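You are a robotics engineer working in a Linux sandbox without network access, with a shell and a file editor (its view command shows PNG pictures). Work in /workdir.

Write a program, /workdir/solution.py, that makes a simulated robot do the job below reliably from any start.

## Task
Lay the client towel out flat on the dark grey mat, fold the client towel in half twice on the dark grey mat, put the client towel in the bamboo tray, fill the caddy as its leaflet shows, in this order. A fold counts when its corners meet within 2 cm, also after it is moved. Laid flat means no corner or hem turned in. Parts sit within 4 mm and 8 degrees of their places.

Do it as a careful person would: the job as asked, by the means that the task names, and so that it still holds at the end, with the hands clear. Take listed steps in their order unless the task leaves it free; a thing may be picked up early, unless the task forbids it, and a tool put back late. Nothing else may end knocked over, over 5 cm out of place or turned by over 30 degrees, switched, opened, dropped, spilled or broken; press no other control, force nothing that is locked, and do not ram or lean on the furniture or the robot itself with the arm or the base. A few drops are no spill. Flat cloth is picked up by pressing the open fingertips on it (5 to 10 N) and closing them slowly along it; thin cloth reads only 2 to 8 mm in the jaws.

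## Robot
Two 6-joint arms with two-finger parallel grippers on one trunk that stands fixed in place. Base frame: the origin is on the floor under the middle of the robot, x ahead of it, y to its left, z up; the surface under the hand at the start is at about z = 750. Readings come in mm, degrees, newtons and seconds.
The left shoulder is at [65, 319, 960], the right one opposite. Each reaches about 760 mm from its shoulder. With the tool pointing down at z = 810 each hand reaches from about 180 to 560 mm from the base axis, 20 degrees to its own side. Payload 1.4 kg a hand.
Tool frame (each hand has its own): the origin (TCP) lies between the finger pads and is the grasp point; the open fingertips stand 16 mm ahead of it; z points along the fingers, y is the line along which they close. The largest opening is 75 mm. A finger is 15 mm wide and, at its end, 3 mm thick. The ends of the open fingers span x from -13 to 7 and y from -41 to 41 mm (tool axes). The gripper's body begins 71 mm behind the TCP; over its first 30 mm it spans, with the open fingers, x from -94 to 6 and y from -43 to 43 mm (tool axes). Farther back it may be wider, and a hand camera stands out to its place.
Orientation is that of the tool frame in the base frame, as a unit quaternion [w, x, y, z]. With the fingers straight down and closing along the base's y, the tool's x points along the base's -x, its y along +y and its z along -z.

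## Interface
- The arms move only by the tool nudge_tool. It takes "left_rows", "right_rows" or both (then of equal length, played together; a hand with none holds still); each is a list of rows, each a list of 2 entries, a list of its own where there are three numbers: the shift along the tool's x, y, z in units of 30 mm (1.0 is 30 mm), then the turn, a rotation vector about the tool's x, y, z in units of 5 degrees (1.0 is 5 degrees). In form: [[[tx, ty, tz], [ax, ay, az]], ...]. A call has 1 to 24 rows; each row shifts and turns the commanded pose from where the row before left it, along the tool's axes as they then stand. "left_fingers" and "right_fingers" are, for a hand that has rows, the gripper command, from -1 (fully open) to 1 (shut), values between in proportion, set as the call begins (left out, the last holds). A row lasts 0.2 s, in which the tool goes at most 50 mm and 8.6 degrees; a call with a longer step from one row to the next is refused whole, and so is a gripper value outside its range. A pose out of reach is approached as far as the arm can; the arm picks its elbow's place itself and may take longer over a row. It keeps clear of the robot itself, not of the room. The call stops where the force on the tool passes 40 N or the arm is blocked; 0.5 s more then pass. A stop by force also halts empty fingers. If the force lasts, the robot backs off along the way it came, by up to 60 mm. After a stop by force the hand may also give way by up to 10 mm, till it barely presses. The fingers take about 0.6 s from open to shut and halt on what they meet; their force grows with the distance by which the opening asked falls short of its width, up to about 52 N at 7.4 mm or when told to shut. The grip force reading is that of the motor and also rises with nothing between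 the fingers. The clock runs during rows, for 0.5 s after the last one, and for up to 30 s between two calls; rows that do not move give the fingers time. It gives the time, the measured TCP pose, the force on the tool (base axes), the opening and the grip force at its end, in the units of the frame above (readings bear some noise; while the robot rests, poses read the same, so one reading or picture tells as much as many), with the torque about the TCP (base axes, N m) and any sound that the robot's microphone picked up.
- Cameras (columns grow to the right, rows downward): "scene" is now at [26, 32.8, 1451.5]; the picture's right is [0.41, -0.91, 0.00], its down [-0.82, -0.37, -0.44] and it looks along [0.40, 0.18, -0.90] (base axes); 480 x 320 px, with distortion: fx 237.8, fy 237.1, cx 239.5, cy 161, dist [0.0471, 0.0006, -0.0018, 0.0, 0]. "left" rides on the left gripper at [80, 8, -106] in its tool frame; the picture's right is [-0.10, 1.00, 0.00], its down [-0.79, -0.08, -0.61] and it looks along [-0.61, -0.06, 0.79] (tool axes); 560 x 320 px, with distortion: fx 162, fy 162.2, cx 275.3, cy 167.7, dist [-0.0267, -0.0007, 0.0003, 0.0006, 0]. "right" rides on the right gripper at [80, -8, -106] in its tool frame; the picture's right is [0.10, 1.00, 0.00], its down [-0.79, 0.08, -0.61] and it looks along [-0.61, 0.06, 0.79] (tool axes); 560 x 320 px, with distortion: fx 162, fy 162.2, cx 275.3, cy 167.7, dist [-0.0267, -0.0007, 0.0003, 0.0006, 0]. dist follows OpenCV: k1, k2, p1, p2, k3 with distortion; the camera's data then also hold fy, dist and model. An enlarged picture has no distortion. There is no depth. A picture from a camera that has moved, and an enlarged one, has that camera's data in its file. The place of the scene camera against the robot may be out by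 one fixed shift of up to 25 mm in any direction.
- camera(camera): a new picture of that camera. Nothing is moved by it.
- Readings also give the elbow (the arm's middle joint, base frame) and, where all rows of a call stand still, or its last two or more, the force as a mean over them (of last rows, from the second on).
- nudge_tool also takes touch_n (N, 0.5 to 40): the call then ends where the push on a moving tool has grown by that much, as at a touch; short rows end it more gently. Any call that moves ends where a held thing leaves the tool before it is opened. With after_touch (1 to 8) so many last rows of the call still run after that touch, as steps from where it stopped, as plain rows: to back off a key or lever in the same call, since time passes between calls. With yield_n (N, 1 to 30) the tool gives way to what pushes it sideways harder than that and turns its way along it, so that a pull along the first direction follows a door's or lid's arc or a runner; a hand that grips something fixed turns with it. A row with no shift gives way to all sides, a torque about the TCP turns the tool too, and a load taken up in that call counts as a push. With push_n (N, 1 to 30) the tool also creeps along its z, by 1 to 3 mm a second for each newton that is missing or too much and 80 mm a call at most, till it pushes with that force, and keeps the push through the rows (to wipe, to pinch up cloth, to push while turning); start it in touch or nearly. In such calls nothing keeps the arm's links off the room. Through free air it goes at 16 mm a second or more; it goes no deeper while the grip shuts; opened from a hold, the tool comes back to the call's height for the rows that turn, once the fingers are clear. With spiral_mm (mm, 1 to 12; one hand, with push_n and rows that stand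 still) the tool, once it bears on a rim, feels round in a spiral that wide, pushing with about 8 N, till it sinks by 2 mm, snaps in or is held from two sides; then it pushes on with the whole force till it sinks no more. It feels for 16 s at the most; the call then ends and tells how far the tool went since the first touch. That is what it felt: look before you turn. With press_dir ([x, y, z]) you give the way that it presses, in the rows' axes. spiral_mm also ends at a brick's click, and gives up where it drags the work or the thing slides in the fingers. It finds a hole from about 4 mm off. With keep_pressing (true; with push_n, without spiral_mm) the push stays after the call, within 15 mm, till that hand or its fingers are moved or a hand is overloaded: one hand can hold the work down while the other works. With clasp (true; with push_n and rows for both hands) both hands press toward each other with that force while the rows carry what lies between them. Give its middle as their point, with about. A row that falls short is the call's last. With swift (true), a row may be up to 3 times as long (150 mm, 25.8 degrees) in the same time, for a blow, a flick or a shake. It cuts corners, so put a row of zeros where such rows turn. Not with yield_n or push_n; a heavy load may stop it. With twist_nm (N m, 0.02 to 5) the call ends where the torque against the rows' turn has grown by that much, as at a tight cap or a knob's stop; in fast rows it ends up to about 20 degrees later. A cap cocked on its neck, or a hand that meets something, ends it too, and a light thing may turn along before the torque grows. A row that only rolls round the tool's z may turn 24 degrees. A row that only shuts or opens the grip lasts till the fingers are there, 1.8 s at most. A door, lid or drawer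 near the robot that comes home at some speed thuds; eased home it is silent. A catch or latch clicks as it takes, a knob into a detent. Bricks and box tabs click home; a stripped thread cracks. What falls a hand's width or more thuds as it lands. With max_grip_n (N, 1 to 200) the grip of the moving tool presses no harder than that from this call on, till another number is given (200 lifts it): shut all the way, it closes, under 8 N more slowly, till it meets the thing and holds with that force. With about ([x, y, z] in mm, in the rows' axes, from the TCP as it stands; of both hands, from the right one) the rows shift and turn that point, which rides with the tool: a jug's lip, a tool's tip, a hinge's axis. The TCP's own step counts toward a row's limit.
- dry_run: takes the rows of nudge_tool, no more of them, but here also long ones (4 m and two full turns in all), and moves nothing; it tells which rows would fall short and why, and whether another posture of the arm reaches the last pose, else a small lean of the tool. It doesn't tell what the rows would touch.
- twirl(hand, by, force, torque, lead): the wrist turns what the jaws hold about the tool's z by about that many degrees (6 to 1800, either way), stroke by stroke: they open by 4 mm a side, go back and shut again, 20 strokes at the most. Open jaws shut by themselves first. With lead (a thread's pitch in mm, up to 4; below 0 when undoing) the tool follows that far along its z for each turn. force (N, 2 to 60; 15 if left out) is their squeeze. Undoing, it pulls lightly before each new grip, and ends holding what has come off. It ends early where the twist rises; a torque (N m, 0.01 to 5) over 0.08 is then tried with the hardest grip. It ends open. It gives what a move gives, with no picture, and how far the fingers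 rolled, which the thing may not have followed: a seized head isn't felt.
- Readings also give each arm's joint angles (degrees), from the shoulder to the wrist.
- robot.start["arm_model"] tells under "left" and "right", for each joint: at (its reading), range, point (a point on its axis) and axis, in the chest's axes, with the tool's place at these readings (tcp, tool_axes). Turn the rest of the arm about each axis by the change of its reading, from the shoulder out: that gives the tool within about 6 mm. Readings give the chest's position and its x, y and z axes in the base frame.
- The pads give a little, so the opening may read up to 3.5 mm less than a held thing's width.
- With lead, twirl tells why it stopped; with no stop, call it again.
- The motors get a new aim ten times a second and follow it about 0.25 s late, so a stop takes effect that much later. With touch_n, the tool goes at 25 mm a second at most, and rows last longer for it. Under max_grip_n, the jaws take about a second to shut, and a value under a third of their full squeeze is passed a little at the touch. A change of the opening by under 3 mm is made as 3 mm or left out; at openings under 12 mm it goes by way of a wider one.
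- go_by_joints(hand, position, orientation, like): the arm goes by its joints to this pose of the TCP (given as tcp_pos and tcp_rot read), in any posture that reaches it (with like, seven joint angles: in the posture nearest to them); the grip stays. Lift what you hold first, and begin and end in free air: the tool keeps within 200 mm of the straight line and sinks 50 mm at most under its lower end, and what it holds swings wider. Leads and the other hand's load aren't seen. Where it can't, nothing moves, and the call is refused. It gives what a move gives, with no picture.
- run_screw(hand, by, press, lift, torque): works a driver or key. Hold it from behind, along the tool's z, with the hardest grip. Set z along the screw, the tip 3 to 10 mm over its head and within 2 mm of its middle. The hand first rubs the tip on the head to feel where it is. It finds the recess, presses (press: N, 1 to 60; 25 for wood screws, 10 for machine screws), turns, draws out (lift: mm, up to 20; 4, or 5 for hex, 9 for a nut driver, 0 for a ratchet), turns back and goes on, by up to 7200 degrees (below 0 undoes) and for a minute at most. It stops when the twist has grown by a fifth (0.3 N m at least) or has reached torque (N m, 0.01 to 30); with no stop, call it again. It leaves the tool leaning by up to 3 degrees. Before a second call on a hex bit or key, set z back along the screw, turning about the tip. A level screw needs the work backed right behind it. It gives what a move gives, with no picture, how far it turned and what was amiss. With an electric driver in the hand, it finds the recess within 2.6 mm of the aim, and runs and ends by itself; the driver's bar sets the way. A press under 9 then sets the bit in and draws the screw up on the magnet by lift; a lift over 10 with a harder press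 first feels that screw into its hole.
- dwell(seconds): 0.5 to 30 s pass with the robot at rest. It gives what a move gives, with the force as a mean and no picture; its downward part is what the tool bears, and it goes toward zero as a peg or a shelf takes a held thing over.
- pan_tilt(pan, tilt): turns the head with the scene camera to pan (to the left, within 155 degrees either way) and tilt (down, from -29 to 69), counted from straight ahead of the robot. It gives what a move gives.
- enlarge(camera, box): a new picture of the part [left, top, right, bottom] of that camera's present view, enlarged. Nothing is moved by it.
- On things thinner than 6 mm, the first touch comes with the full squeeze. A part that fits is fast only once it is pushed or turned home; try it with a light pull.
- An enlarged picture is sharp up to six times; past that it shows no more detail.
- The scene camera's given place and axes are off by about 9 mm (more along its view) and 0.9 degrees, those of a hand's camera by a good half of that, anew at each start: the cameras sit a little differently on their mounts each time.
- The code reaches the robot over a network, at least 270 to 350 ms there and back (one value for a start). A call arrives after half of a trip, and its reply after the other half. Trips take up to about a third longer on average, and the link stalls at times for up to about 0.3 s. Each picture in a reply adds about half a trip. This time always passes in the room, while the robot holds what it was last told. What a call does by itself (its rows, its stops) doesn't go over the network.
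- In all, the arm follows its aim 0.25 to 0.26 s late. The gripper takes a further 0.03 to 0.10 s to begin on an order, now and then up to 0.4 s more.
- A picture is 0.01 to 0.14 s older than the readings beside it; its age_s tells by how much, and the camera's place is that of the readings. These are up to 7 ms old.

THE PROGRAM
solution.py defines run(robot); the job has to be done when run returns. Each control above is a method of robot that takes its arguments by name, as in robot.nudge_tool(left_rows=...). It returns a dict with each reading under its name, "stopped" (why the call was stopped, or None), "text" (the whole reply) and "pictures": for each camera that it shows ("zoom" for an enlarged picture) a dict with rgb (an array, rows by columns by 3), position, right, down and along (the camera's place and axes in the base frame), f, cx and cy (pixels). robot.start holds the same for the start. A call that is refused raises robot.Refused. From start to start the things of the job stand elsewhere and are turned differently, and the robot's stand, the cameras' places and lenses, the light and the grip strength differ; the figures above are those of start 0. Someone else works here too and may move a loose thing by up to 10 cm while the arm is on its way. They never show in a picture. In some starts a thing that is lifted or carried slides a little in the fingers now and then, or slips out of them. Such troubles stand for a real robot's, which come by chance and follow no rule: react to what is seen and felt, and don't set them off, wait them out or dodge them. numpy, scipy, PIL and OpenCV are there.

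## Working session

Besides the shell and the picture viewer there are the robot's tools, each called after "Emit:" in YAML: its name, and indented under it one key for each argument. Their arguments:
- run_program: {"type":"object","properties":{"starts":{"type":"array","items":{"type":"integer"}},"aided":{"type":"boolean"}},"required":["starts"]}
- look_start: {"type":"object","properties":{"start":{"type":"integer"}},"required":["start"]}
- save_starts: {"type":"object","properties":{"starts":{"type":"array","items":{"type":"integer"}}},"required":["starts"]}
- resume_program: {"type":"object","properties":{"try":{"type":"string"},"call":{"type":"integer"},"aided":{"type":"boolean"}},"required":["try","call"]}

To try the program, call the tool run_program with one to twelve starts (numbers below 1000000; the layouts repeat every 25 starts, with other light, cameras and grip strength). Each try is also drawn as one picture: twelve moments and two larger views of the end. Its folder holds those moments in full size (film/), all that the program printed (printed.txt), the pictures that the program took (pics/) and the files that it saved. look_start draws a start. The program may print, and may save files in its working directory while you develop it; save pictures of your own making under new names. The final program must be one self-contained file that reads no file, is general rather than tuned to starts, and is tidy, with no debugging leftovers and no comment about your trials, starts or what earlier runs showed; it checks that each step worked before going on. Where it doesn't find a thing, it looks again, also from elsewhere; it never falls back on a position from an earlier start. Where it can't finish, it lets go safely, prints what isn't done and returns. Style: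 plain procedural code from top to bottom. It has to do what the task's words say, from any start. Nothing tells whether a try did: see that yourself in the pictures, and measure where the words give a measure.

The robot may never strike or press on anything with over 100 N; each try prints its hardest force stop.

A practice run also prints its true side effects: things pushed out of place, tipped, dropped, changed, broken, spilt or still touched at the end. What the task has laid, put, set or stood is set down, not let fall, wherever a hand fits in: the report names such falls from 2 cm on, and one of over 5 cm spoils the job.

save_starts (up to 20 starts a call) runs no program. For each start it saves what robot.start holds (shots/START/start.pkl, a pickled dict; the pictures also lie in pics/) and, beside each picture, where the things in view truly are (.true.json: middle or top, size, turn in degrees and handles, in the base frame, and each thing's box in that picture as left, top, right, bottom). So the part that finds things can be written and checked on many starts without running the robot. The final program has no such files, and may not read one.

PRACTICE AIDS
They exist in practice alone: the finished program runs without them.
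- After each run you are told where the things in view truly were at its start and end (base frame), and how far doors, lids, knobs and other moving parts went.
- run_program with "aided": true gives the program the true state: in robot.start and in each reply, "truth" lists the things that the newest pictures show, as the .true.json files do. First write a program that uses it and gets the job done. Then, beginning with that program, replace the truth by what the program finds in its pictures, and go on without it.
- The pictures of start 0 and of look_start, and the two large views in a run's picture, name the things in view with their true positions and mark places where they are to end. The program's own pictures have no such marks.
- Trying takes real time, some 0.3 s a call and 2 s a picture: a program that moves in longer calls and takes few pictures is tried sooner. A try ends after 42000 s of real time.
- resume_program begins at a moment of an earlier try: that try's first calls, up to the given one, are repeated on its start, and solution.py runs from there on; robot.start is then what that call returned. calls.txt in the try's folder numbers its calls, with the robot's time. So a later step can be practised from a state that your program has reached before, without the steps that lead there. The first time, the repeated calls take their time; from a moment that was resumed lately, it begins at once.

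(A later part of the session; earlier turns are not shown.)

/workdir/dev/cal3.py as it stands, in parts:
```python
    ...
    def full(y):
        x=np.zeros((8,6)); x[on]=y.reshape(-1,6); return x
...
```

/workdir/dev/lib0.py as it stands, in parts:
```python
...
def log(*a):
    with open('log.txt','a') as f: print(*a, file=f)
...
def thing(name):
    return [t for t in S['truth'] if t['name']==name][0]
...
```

View /workdir/my/a.png

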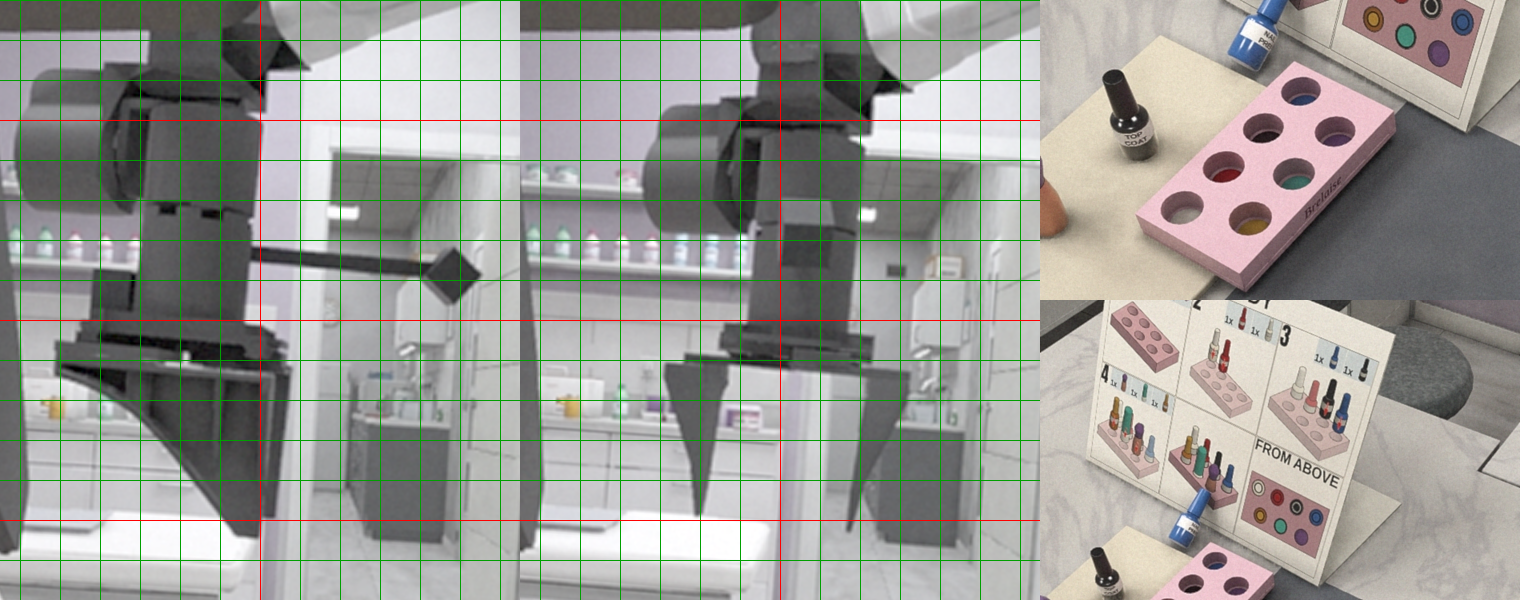

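```bash
cd /workdir; mkdir -p src; cat > src/p1_core.py <<'E'
"""Spread and fold the client towel, lay it in the tray, then fill the manicure caddy.

Lengths are in mm, angles in degrees, poses are 4 x 4 matrices. The "world" frame is the base frame as fixed by
the mat in the scene camera. The arms' readings differ from it; that difference is learnt from the hand cameras.
"""
import cv2
import numpy as np
from scipy.optimize import least_squares
from scipy.spatial.transform import Rotation

TABLE_Z = 750.0
BOARD_Z = 758.0
CADDY_Z = 782.0
MAT_SIZE = (390, 470)
TRAY_SIZE = (270, 220)
CADDY_SIZE = (184, 98)
HOLE_RADIUS = 15.4
HOLES = np.array([[-69, 24], [-23, 24], [23, 24], [69, 24], [-50, -24], [0, -24], [50, -24]], float)

SIDE = {"left": 1, "right": -1}
JOINT_RANGE = np.array([[-148, 173], [-88, 118], [2, 175], [-88, 88], [2, 178], [-118, 118]], float)
UPPER_ARM, FOREARM, WRIST_LINK = 264.0, 252.3, 74.1
UP = np.array([0.0, 0.0, 1.0])

S = {}  # all that is known about the robot and the room


class Failed(Exception):
    """A step could not be done."""


# ---------------------------------------------------------------- geometry

def unit(v):
    v = np.asarray(v, float)
    return v / (np.linalg.norm(v, axis=-1, keepdims=True) + 1e-12)


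def length(v):
    return np.linalg.norm(v, axis=-1)


def heading(v):
    return np.degrees(np.arctan2(v[1], v[0]))


def direction(angle):
    return np.array([np.cos(np.radians(angle)), np.sin(np.radians(angle))])


def wrap(angle):
    return (angle + 180) % 360 - 180


def at_height(xy, z):
    xy = np.asarray(xy, float)[..., :2]
    return np.concatenate([xy, np.full(xy.shape[:-1] + (1,), float(z))], -1)


def turn(vector):
    return cv2.Rodrigues(np.radians(np.asarray(vector, float)))[0]


def turn_vector(R):
    return Rotation.from_matrix(R).as_rotvec(degrees=True)


def pose(position, R=None):
    T = np.eye(4)
    T[:3, 3] = position
    if R is not None:
        T[:3, :3] = R
    return T


def flat_pose(place, z):
    return pose([place[0], place[1], z], turn([0, 0, place[2]]))


def tool_pose(position, yaw, pitch=0.0, roll=0.0):
    """Fingers down and the camera facing along yaw; pitch swings the fingertips forward."""
    return pose(position, turn([0, 0, yaw]) @ np.diag([-1.0, 1, -1]) @ turn([0, -pitch, 0]) @ turn([roll, 0, 0]))


def apply(T, points):
    return np.asarray(points, float) @ T[:3, :3].T + T[:3, 3]


def shifted(T, by):
    return pose(T[:3, 3] + by, T[:3, :3])


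def offset(T, change):
    """T shifted by change[:3] and turned about its own origin by change[3:], both in the base's axes."""
    return pose(T[:3, 3] + change[:3], turn(change[3:6]) @ T[:3, :3])


def difference(A, B):
    """The change that takes A to B."""
    return np.r_[B[:3, 3] - A[:3, 3], turn_vector(B[:3, :3] @ A[:3, :3].T)]


# ---------------------------------------------------------------- the arms and the errors of their readings

def solve_arm(hand, T):
    """Joint angles for a tool pose, the room left to their limits (negative: out of reach) and the links' frames."""
    side, R = SIDE[hand], T[:3, :3]
    foot = np.array([60.0, 300 * side, 960])
    wrist = T[:3, 3] - R @ [44.3, 0, 166.3]
    out = unit((wrist - foot) * [1, 1, 0])
    across = np.array([-out[1], out[0], 0])
    link = unit(R[:, 2] - across * (R[:, 2] @ across))
    link_angle = np.arctan2(link @ out, link[2]) % (2 * np.pi)
    level = out * link[2] - UP * (link @ out)
    shoulder, knuckle = foot + 20 * out, wrist - WRIST_LINK * link
    span = length(knuckle - shoulder)
    bend = np.arccos(np.clip((span ** 2 - UPPER_ARM ** 2 - FOREARM ** 2) / (2 * UPPER_ARM * FOREARM), -1, 1))
    lean = (np.arctan2((knuckle - shoulder) @ out, (knuckle - shoulder)[2])
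            - np.arctan2(FOREARM * np.sin(bend), UPPER_ARM + FOREARM * np.cos(bend)))
    swing = np.arccos(np.clip(-side * R[:, 2] @ across, -1, 1))
    spin = side * np.arctan2(level @ R[:, 1], level @ R[:, 0])
    joints = np.degrees([-side * np.arctan2(out[1], out[0]), lean, bend, link_angle - lean - bend, swing, spin])
    joints += [0, 0, 13.76, -13.76, 0, 0]
    room = min((joints - JOINT_RANGE[:, 0]).min(), (JOINT_RANGE[:, 1] - joints).min(), UPPER_ARM + FOREARM - span)
    elbow = shoulder + UPPER_ARM * (out * np.sin(lean) + UP * np.cos(lean))
    frames = [(foot, np.array([[1.0, 0, 0], [0, 0, -1], [0, 1, 0]]))]
    for origin, angle in ((shoulder, 0), (elbow, lean), (knuckle, lean + bend)):
        frames.append((origin, np.c_[out, across, UP] @ turn([0, np.degrees(angle), 0])))
    frames += [(wrist, np.c_[link, level, across]), (wrist, R[:, [1, 2, 0]])]
    return joints, room, frames


def error_terms(hand, T):
    """How a typical flaw of each link would displace the tool at the read pose T (each joint turns about y)."""
    joints, _, frames = solve_arm(hand, T)
    blocks = []
    for (origin, R), shift, tilt, zero in zip(frames, (20, 3, 3, 3, 2, 2), (1, .5, .5, .5, .5, .8), (2, 1.5, 1.5, 3, 2, 2)):
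        axes = R * [tilt, zero, tilt]
        lever = np.radians(np.cross(axes.T, T[:3, 3] - origin).T)
        blocks.append(np.block([[R * shift, lever], [np.zeros((3, 3)), axes]]))
    return joints, np.hstack(blocks)


def error_covariance(a, b):
    nearness = np.exp(-0.5 * np.sum(((a[0] - b[0]) / [30, 30, 40, 40, 40, 90]) ** 2))
    play = np.array([.6, .6, .4, .12, .12, .15]) * (a is b)
    return a[1] @ b[1].T + np.diag(nearness * np.array([2, 2, 2, .25, .25, .25]) ** 2 + play ** 2)


def learn_error(hand, T, weights, values):
    """Add a sighting: at the read pose T, weights @ error = values, with noise of unit size."""
    seen = S["sightings"][hand]
    seen.append((error_terms(hand, T), weights, values))
    K = np.block([[wa @ error_covariance(a, b) @ wb.T for b, wb, _ in seen] for a, wa, _ in seen])
    S["error_fit"][hand] = np.linalg.inv(K + np.eye(len(K))), np.concatenate([v for _, _, v in seen])


def expected_error(hand, T):
    """Mean and covariance of the change from the read pose T to the pose in the world."""
    here, seen = error_terms(hand, T), S["sightings"][hand]
    if not seen:
        return np.zeros(6), error_covariance(here, here)
    inverse, values = S["error_fit"][hand]
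    k = np.hstack([error_covariance(here, there) @ weights.T for there, weights, _ in seen])
    gain = k @ inverse
    return gain @ values, error_covariance(here, here) - gain @ k.T


def to_world(hand, T):
    return offset(T, expected_error(hand, T)[0])


def to_reading(hand, T):
    guess = offset(T, -expected_error(hand, T)[0])
    return offset(T, -expected_error(hand, guess)[0])


def read_pose(hand):
    w, x, y, z = S["reply"][hand + "_tcp_rot"]
    return pose(S["reply"][hand + "_tcp_pos"], Rotation.from_quat([x, y, z, w]).as_matrix())


def hand_pose(hand):
    return to_world(hand, read_pose(hand))


def opening(hand):
    return S["reply"][hand + "_width"]

E
cat > src/p2_vision.py <<'E'

# ---------------------------------------------------------------- pictures

def given_pose(picture):
    U, _, V = np.linalg.svd(np.c_[picture["right"], picture["down"], picture["along"]])
    return pose(picture["position"], U @ V)


def prepare(camera, picture):
    """Add the camera's pose in the world and the colours relative to the table top to a picture."""
    view = dict(picture, camera=camera)
    if camera == "scene":
        view["pose"] = S["scene_fix"] @ given_pose(picture)
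    else:
        view["reading"] = given_pose(picture) @ np.linalg.inv(S["given_mount"][camera])
        view["pose"] = to_world(camera, view["reading"]) @ S["mount"][camera]
    view["image"] = cv2.GaussianBlur(picture["rgb"].astype(np.float32), (0, 0), 0.8)
    if camera not in S["white"]:
        x, y = np.meshgrid(np.arange(250, 750, 8), np.arange(-350, 350, 8))
        colours = sample(view["image"], project(view, at_height(np.c_[x.ravel(), y.ravel()], TABLE_Z)))
        colours = colours[colours.min(1) > 0.7 * colours.max(1)]
        S["white"][camera] = np.median(colours[colours.sum(1) > 0.75 * np.percentile(colours.sum(1), 93)], 0)
    view["image"] /= S["white"][camera]
    return view


def project(view, points, camera_pose=None):
    T = view["pose"] if camera_pose is None else camera_pose
    local = (np.asarray(points, float) - T[:3, 3]) @ T[:3, :3]
    flat = local[..., :2] / np.maximum(local[..., 2:], 1.0)
    if view.get("dist") is not None:
        k1, k2, p1, p2 = view["dist"][:4]
        x, y = np.clip(flat[..., 0], -3, 3), np.clip(flat[..., 1], -3, 3)
        r2 = np.minimum(x * x + y * y, 7.0)
        skew = np.stack([2 * p1 * x * y + p2 * (r2 + 2 * x * x), p1 * (r2 + 2 * y * y) + 2 * p2 * x * y], -1)
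        flat = flat * (1 + k1 * r2 + k2 * r2 * r2)[..., None] + skew
    return flat * [view["f"], view.get("fy", view["f"])] + [view["cx"], view["cy"]]


def rays(view, pixels):
    """Directions through pixels, in the camera's own axes."""
    K = np.array([[view["f"], 0, view["cx"]], [0, view.get("fy", view["f"]), view["cy"]], [0, 0, 1]])
    dist = np.zeros(5) if view.get("dist") is None else np.asarray(view["dist"], float)
    flat = cv2.undistortPoints(np.asarray(pixels, float).reshape(-1, 1, 2), K, dist)
    return at_height(flat.reshape(np.shape(pixels)), 1)


def on_plane(view, pixels, z):
    eye, ways = view["pose"][:3, 3], rays(view, pixels) @ view["pose"][:3, :3].T
    return eye + ways * (z - eye[2]) / ways[..., 2:]


def sample(image, pixels):
    """The image's values at the pixels; NaN outside of it."""
    grid = np.clip(pixels, -9999, 9999).astype(np.float32).reshape(len(pixels), -1, 2)
    values = cv2.remap(np.asarray(image, np.float32), grid, None, cv2.INTER_LINEAR, borderValue=(np.nan,) * 4)
    return values.reshape(np.shape(pixels)[:-1] + np.shape(image)[2:])


def hue_saturation_value(colours):
    flat = np.nan_to_num(np.asarray(colours, np.float32)).reshape(-1, 1, 3)
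    return np.moveaxis(cv2.cvtColor(flat, cv2.COLOR_RGB2HSV).reshape(np.shape(colours)), -1, 0)


def has_colour(colours, name):
    hue, spread, saturations, values = COLOURS[name]
    h, s, v = hue_saturation_value(colours)
    return (abs(wrap(h - hue)) <= spread) & (s >= saturations[0]) & (s <= saturations[1]) & (v > values[0]) & (v < values[1])


COLOURS = {  # hue, its spread, range of saturation, range of brightness
    "mat": (0, 180, (0, .3), (.22, .72)),
    "table": (0, 180, (0, .13), (.68, 9)),
    "caddy": (335, 28, (.1, .42), (.85, 9)),
    "tray": (33, 16, (.3, .9), (.25, 9)),
    "towel": (168, 22, (.22, 1), (.1, 9)),
}


def biggest_patch(mask):
    count, labels, stats, _ = cv2.connectedComponentsWithStats(mask.astype(np.uint8))
    return labels == 1 + np.argmax(stats[1:, cv2.CC_STAT_AREA]) if count > 1 else labels > 0


def rectangle_rim(size, spacing, inset):
    """Points along the sides of a rectangle, with their outward normals."""
    points, normals = [], []
    for axis in (0, 1):
        for sign in (1, -1):
            for t in np.arange(inset - size[1 - axis] / 2, size[1 - axis] / 2 - inset + 1e-6, spacing):
                normals.append(sign * np.eye(3)[axis])
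                points.append(normals[-1] * size[axis] / 2 + t * np.eye(3)[1 - axis])
    return np.array(points), np.array(normals)


def rim_of(name):
    """The edges of a flat thing in its own frame, with outward normals, and the height at which they lie."""
    if name == "mat":
        return rectangle_rim(MAT_SIZE, 7, 10) + (TABLE_Z,)
    if name == "tray":
        return rectangle_rim(TRAY_SIZE, 7, 15) + (TABLE_Z + 16,)
    points, normals = rectangle_rim(CADDY_SIZE, 6, 5)
    ring = at_height(direction(np.arange(0, 360, 15)).T, 0)
    holes = at_height(HOLES, 0)[:, None] + HOLE_RADIUS * ring
    return np.vstack([points, *holes]), np.vstack([normals] + [-ring] * len(HOLES)), CADDY_Z


RIMS = {name: rim_of(name) for name in ("mat", "tray", "caddy")}


def search_flat(view, name, yaws, cell, band):
    """Search the table for a flat thing by its outline. Gives (x, y, yaw) and the share of the outline that fits."""
    points, normals, z = RIMS[name]
    xs, ys = np.arange(150, 680, cell), np.arange(-400, 900, cell)
    ground = at_height(np.stack(np.meshgrid(xs, ys, indexing="ij"), -1), z)
    mask = has_colour(sample(view["image"], project(view, ground)), name).astype(np.float32)
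    mask = cv2.GaussianBlur(mask, (0, 0), 0.5 * band / cell)
    half = int((length(points).max() + band) / cell) + 2
    best = (None, -1.0)
    for yaw in yaws:
        kernel = np.zeros((2 * half + 1, 2 * half + 1), np.float32)
        for sign in (1, -1):
            cells = np.round((points - sign * band * normals) @ turn([0, 0, yaw]).T / cell).astype(int) + half
            np.add.at(kernel, (cells[:, 0], cells[:, 1]), sign / len(points))
        score = cv2.filter2D(mask, -1, kernel, borderType=cv2.BORDER_CONSTANT)
        i, j = np.unravel_index(np.argmax(score), score.shape)
        if score[i, j] > best[1]:
            best = np.array([xs[i], ys[j], yaw], float), score[i, j]
    return best


def find_edges(view, camera_pose, name, place, reach):
    """Look across a thing's expected edges for the real ones: indices of rim points, their pixels and normals."""
    points, normals, z = RIMS[name]
    T = flat_pose(place, z)
    pixels, ahead, outside = (project(view, apply(T, p), camera_pose)
                              for p in (points, points + np.cross(UP, normals), points + normals))
    across = unit((ahead - pixels)[:, ::-1] * [1, -1])
    across *= np.sign(np.sum(across * (outside - pixels), 1))[:, None]
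    steps = np.arange(-reach - 3, reach + 3.1, 0.5)
    colours = sample(view["image"], pixels[:, None] + across[:, None] * steps[:, None])
    inner, outer = colours[:, :-12], colours[:, 12:]
    fits = has_colour(inner, name) & np.isfinite(outer[..., 0])
    if name == "mat":
        fits &= has_colour(outer, "table") & (inner.sum(2) > 0.33 * outer.sum(2))
    slope = np.nan_to_num(length(colours[:, 7:-5] - colours[:, 5:-7]))
    rows, peak = np.arange(len(points)), np.clip(np.argmax(slope * fits, 1), 2, slope.shape[1] - 3)
    before, top, after = slope[rows, peak - 2], slope[rows, peak], slope[rows, peak + 2]
    found = np.flatnonzero(fits[rows, peak] & (top > 0.05) & (top >= before) & (top >= after))
    along = steps[6:-6][peak] + 0.5 * (before - after) / np.minimum(before - 2 * top + after, -1e-6)
    return found, (pixels + across * along[:, None])[found], across[found]


def fit_edges(views, setting, covariance, reaches):
    """Find the change that lays flat things' edges on those in pictures taken from one place.

    setting(change) gives the camera's pose and the things' places. Returns the change, the linear equations
    that the pictures set for it (weights, values) and the number of edge points that fit, for each thing."""
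    spread = np.linalg.cholesky(covariance)
    state = np.zeros(len(spread))

    def misfits(state, edges):
        camera_pose, places = setting(spread @ state)
        return [np.sum((project(view, apply(flat_pose(places[name], RIMS[name][2]), RIMS[name][0][found]), camera_pose)
                        - pixels) * across, 1) for view, name, (found, pixels, across) in edges]

    for reach in reaches:
        camera_pose, places = setting(spread @ state)
        edges = [(view, name, find_edges(view, camera_pose, name, places[name], reach)) for view in views for name in places]
        for tolerance in np.array([.6, .4, .25, .15]) * reach:
            errors = np.concatenate(misfits(state, edges))
            slopes = np.array([np.concatenate(misfits(state + step, edges)) - errors
                               for step in np.eye(len(state)) * 1e-3]).T * 1e3
            trust = 1 / (1 + (errors / tolerance) ** 2) / max(1.5, 0.5 * reach)
            weights, values = slopes * trust[:, None], (slopes @ state - errors) * trust
            state = np.linalg.solve(weights.T @ weights + np.eye(len(state)), weights.T @ values)
    counts = dict.fromkeys(places, 0)
    for (_, name, _), errors in zip(edges, misfits(state, edges)):
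        counts[name] += int(np.sum(abs(errors) < 0.8))
    Q, R = np.linalg.qr(weights)
    return spread @ state, (R @ np.linalg.inv(spread), Q.T @ values), counts


def locate_hand(view, names):
    """Fix the pose of a hand's picture by the flat things in it, and learn the arm's error from that."""
    hand, reading = view["camera"], view["reading"]
    mean, covariance = expected_error(hand, reading)
    doubt = view["f"] * np.radians(np.sqrt(np.trace(covariance[3:, 3:]))) * 3

    def setting(change):
        return offset(reading, mean + change) @ S["mount"][hand], {name: S[name] for name in names}

    reaches = [reach for reach in (40, 28, 20, 14, 9) if reach < 1.3 * doubt] + [6, 4, 3]
    change, (weights, values), counts = fit_edges([view], setting, 4 * covariance, reaches)
    note("locate", hand, mean, change, counts)  # dev
    if sum(counts.values()) < 30 or change @ np.linalg.solve(covariance, change) > 90:
        note("   rejected")  # dev
        return False
    learn_error(hand, reading, weights, values + weights @ mean)
    view["pose"] = setting(change)[0]
    return True


def fit_scene_camera(views):
    """Correct the scene camera's pose by the known shapes of the mat and the caddy."""
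    def setting(change):
        return offset(views[0]["pose"], change), {"mat": S["mat"], "caddy": S["caddy"] + change[6:]}

    change, _, counts = fit_edges(views, setting, np.diag([20, 20, 20, 1, 1, 1.5, 10, 10, 3]) ** 2, (12, 9, 6, 4, 3, 3))
    note("scene", change, counts)  # dev
    if counts["mat"] < 40 or counts["caddy"] < 100:
        return False
    camera_pose, places = setting(change)
    S["scene_fix"], S["caddy"] = camera_pose @ np.linalg.inv(given_pose(views[0])), places["caddy"]
    return True


def fit_camera_mount(view, width):
    """Find where a hand's camera really sits from the two fingertips in its picture."""
    hand = view["camera"]
    mount = S["given_mount"][hand]
    tips = np.array([[5.0, sign * (width / 2 + 1.6), 15.0] for sign in (-1, 1)])
    expected = project(view, tips, mount)
    sideways = unit(expected[1] - expected[0])
    grey = cv2.GaussianBlur(view["image"].max(2), (0, 0), 1.0)
    found = []
    for tip, pixel in zip(tips, expected):
        u, v = np.clip(project(view, tip + [-3, 5 * np.sign(tip[1]), -35], mount), 8, np.array(grey.shape[::-1]) - 9).astype(int)
        dark = (grey < np.median(grey[v - 8:v + 9, u - 8:u + 9]) * 1.25 + 0.05).astype(np.uint8)
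        _, labels = cv2.connectedComponents(cv2.morphologyEx(dark, cv2.MORPH_OPEN, np.ones((3, 3), np.uint8)))
        finger = np.argwhere((labels == labels[v, u]) & (labels > 0))[:, ::-1]
        finger = finger[length(finger - pixel) < 0.2 * view["f"]]
        if len(finger) < 50:
            return None
        depth = finger @ [-sideways[1], sideways[0]]
        found.append(finger[depth < depth.min() + 0.014 * view["f"]].mean(0))

    def misfit(change):
        return np.r_[(project(view, tips, offset(mount, change)) - found).ravel(), change / [8, 8, 8, .4, .4, .4]]

    fit = least_squares(misfit, np.zeros(6))
    note("mount", hand, width, fit.x, round(fit.cost, 1))  # dev
    return offset(mount, fit.x) if fit.cost < 12 else None

E
cat > dev/off.py <<'E'
import pickle,glob,sys,os,time
for f in sorted(glob.glob('/workdir/src/p*.py')): exec(compile(open(f).read(),f,'exec'))
np.set_printoptions(precision=1, suppress=True, linewidth=200)
VERB=[True]
def note(*a):
    if VERB[0]: print(*a)
def init_off(start):
    S.clear(); S.update(reply=start,sightings={h:[] for h in SIDE},error_fit={},white={},scene_fix=np.eye(4))
    S['given_mount']={h:np.linalg.inv(read_pose(h))@given_pose(start['pictures'][h]) for h in SIDE}; S['mount']=dict(S['given_mount'])
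E
cat > dev/t1.py <<'E'
exec(open('/workdir/dev/off.py').read())
for st in map(int,sys.argv[1:]):
    print('=====',st); t0=time.time()
    L=pickle.load(open(f'runs/009_start{st}/log.pkl','rb'))[1:]
    init_off(pickle.load(open(f'shots/{st}/start.pkl','rb')))
    v=prepare('scene',L[0]['pic'])
    S['mat'],a=search_flat(v,'mat',np.arange(-10,11,1.),3,8); S['tray'],b=search_flat(v,'tray',np.arange(-90,90,3.),3,6); S['caddy'],c=search_flat(v,'caddy',np.arange(-180,180,4.),2.5,5)
    print(S['white'],S['mat'],S['tray'],S['caddy'],np.array([a,b,c])*100,time.time()-t0)
    fit_scene_camera([prepare('scene',L[i]['pic']) for i in (1,2)])
    tr={t['name']:t for e in L for t in e['truth']}
    G=flat_pose(tr['dark grey mat']['top'][:2]+[0],0)@np.linalg.inv(flat_pose(S['mat'],0))
    print('caddy err',apply(G,at_height(S['caddy'],770))-tr['manicure caddy']['centre'],wrap(S['caddy'][2]-S['mat'][2]-tr['manicure caddy']['yaw']).round(1))
    for h in SIDE:
        E=[e for e in L if e['cam'].startswith(h)]
        prepare(h,E[1]['pic'])
        for e in E[::-1]:
            if e['tag'] in('f75','f22'):
                m=fit_camera_mount(prepare(h,e['pic']),e['r'][h+'_width'])
                if m is not None: S['mount'][h]=m
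        for e in E[1:]+E[:1]:
            if e['tag']=='sweep': locate_hand(prepare(h,e['pic']),['mat','caddy'] if S['sightings'][h] else ['mat'])
    print(time.time()-t0)
E
python3 dev/t1.py 8 19
```

```text
===== 8
{'scene': array([176.6, 176. , 170.2], dtype=float32)} [345. 251.   1.] [402.  -7.  21.] [495. 630. 104.] [42.8 76.7 68.4] 0.915668249130249
scene [ 12.6   7.4 -13.5   0.3   0.5  -0.1  -3.1  -3.3  -0.4] {'mat': 59, 'caddy': 468}
caddy err [35.4  0.1  0. ] -0.4
mount left 22.0 [  5.6   1.1 -10.   -0.1  -0.    0.1] 1.3
mount left 75.0 [  7.1   1.3 -13.   -0.2  -0.    0.3] 2.4
locate left [0. 0. 0. 0. 0. 0.] [-45.1 -15.6  -8.3  -0.1  -0.3   3.1] {'mat': 111}
locate left [-46.9 -12.2  -7.3  -0.2  -0.2   3. ] [-1.5 -7.   8.2  0.4  0.4  0.2] {'mat': 73, 'caddy': 0}
locate left [-39.8 -12.   -2.9   1.4  -0.3   3. ] [-3.  -0.1  1.5 -0.5  0.1  0.3] {'mat': 89, 'caddy': 0}
locate left [-44.  -16.9   4.9  -0.2  -0.2   3.3] [-2.7  2.2 -2.5  0.6  0.4  0.1] {'mat': 65, 'caddy': 26}
locate left [-46.6 -26.9   2.5   0.2   0.4   3.2] [ 0.9 -0.5  1.8 -1.2 -0.2  0.9] {'mat': 60, 'caddy': 31}
mount right 22.4 [-4.3 -2.5 -1.5 -0.  -0.   0.1] 0.3
mount right 75.0 [-16.4  -7.8  18.3  -0.6  -0.    1.3] 13.3
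locate right [0. 0. 0. 0. 0. 0.] [-46.9   0.8 -13.7   1.6  -3.    0. ] {'mat': 92}
locate right [-47.2   2.3  -9.9   1.2  -2.2  -0.1] [-4.6 -0.4  7.8  0.3  0.1  0.1] {'mat': 88, 'caddy': 0}
locate right [-48.2   6.1   0.7   1.3  -2.4  -0.1] [0.8 3.  2.4 0.7 0.7 0.9] {'mat': 98, 'caddy': 17}
locate right [-39.9   3.2  -7.4   0.5  -2.9  -0.1] [-2.5 -2.8  4.6  0.5  0.1  0.1] {'mat': 104, 'caddy': 19}
1.3492319583892822
===== 19
{'scene': array([160.7, 152.9, 147.7], dtype=float32)} [351. 224.   0.] [315. -64.   3.] [445.  537.5 -92. ] [44.8 85.1 78.8] 0.8531041145324707
scene [-17.3  -3.1  -8.2   1.    0.2  -0.8 -12.7   0.8   0.3] {'mat': 112, 'caddy': 494}
caddy err [-0.7 -0.7  0. ] 0.3
mount left 22.4 [-3.6  3.7  6.2 -0.1  0.   0.1] 0.9
mount left 75.0 [-3.9  3.6  6.2  0.  -0.  -0.1] 0.6
locate left [0. 0. 0. 0. 0. 0.] [-19.4 -51.8  12.5  -2.2   1.3  -0.2] {'mat': 92}
locate left [-20.8 -50.6  10.4  -2.1   1.5  -0.2] [-1.8 18.1 -8.2  0.1 -1.5  0.3] {'mat': 80, 'caddy': 0}
locate left [-22.8 -46.6   7.9  -3.9  -0.2  -0. ] [-3.3 -5.7 -3.8  1.7  0.4 -0. ] {'mat': 87, 'caddy': 0}
locate left [-26.1 -45.6   0.3  -2.2   0.4  -0.5] [-3.5 -8.3  1.2 -0.3 -1.1 -0.4] {'mat': 56, 'caddy': 22}
locate left [ -8.1 -44.9   4.1  -1.7  -1.9  -0.1] [ 7.3  6.1  4.7  0.5 -0.7  0. ] {'mat': 1, 'caddy': 15}
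   rejected
mount right 22.4 [ 0.2 -0.8  2.8 -0.   0.   0. ] 0.1
mount right 75.0 [-12.2  -5.4  18.8  -1.6  -0.    2.7] 45.0
locate right [0. 0. 0. 0. 0. 0.] [-31.1 -27.5 -13.6  -4.   -6.9   1.9] {'mat': 103}
locate right [-31.3 -23.  -11.7  -3.4  -6.2   0.7] [ 1.   0.8  7.9 -1.1  1.6 -0.3] {'mat': 76, 'caddy': 60}
locate right [-32.8 -19.4  -3.2  -4.8  -4.2  -0.6] [ 0.1 -2.4  0.3  0.2  0.8  0. ] {'mat': 90, 'caddy': 60}
locate right [-27.2 -27.   -3.4  -5.7  -4.3   2.5] [-1.   0.5  0.9  0.4 -0.6  0. ] {'mat': 107, 'caddy': 22}
1.2651190757751465
```

```bash
cd /workdir; cat >> dev/off.py <<'E'
def show(view,names=('mat','caddy','tray'),pts=None,txt=''):
    m=np.ascontiguousarray(view['rgb'][...,::-1])
    for n in names:
        P,N,z=RIMS[n]
        for u in project(view,apply(flat_pose(S[n],z),P)):
            if abs(u).max()<2000 and 0<=u[0]<m.shape[1]-1 and 0<=u[1]<m.shape[0]-1: m[int(u[1]+.5),int(u[0]+.5)]=(0,0,255)
        for u in find_edges(view,view['pose'],n,S[n],8)[1]: m[int(u[1]+.5),int(u[0]+.5)]=(0,255,0)
    if pts is not None:
        for u in pts: cv2.circle(m,(int(u[0]),int(u[1])),3,(255,0,255))
    cv2.putText(m,txt,(3,12),0,.45,(0,0,255))
    return m
def sheet(ims,cols=3,out='/workdir/my/a.png'):
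    h=max(i.shape[0] for i in ims); w=max(i.shape[1] for i in ims)
    M=np.zeros(((len(ims)+cols-1)//cols*h,cols*w,3),np.uint8)
    for k,i in enumerate(ims):
        r,c=divmod(k,cols); M[r*h:r*h+i.shape[0],c*w:c*w+i.shape[1]]=i if i.ndim==3 else i[...,None]
    cv2.imwrite(out,M)
def classes(view):
    m=np.zeros(view['rgb'].shape,np.uint8)
    for n,c in dict(mat=(120,60,60),table=(200,200,200),caddy=(255,0,255),tray=(0,160,255),towel=(160,200,0)).items(): m[has_colour(view['image'],n)]=c
    return m
E
sed -i 's/^    tr={/    v=prepare("scene",L[1]["pic"]); IM+=[show(v),classes(v)]\n    tr={/; s/^for st in map/IM=[]\nfor st in map/' dev/t1.py
cat >> dev/t1.py <<'E'
    for i in (5,9):
        v=prepare('left',L[i]['pic']); IM+=[show(v),classes(v)]
sheet([IM[i] for i in (0,2,4,1,3,5,8,9,10)])
E
python3 dev/t1.py 8 19 >/dev/null
```

```text
(no output)
```

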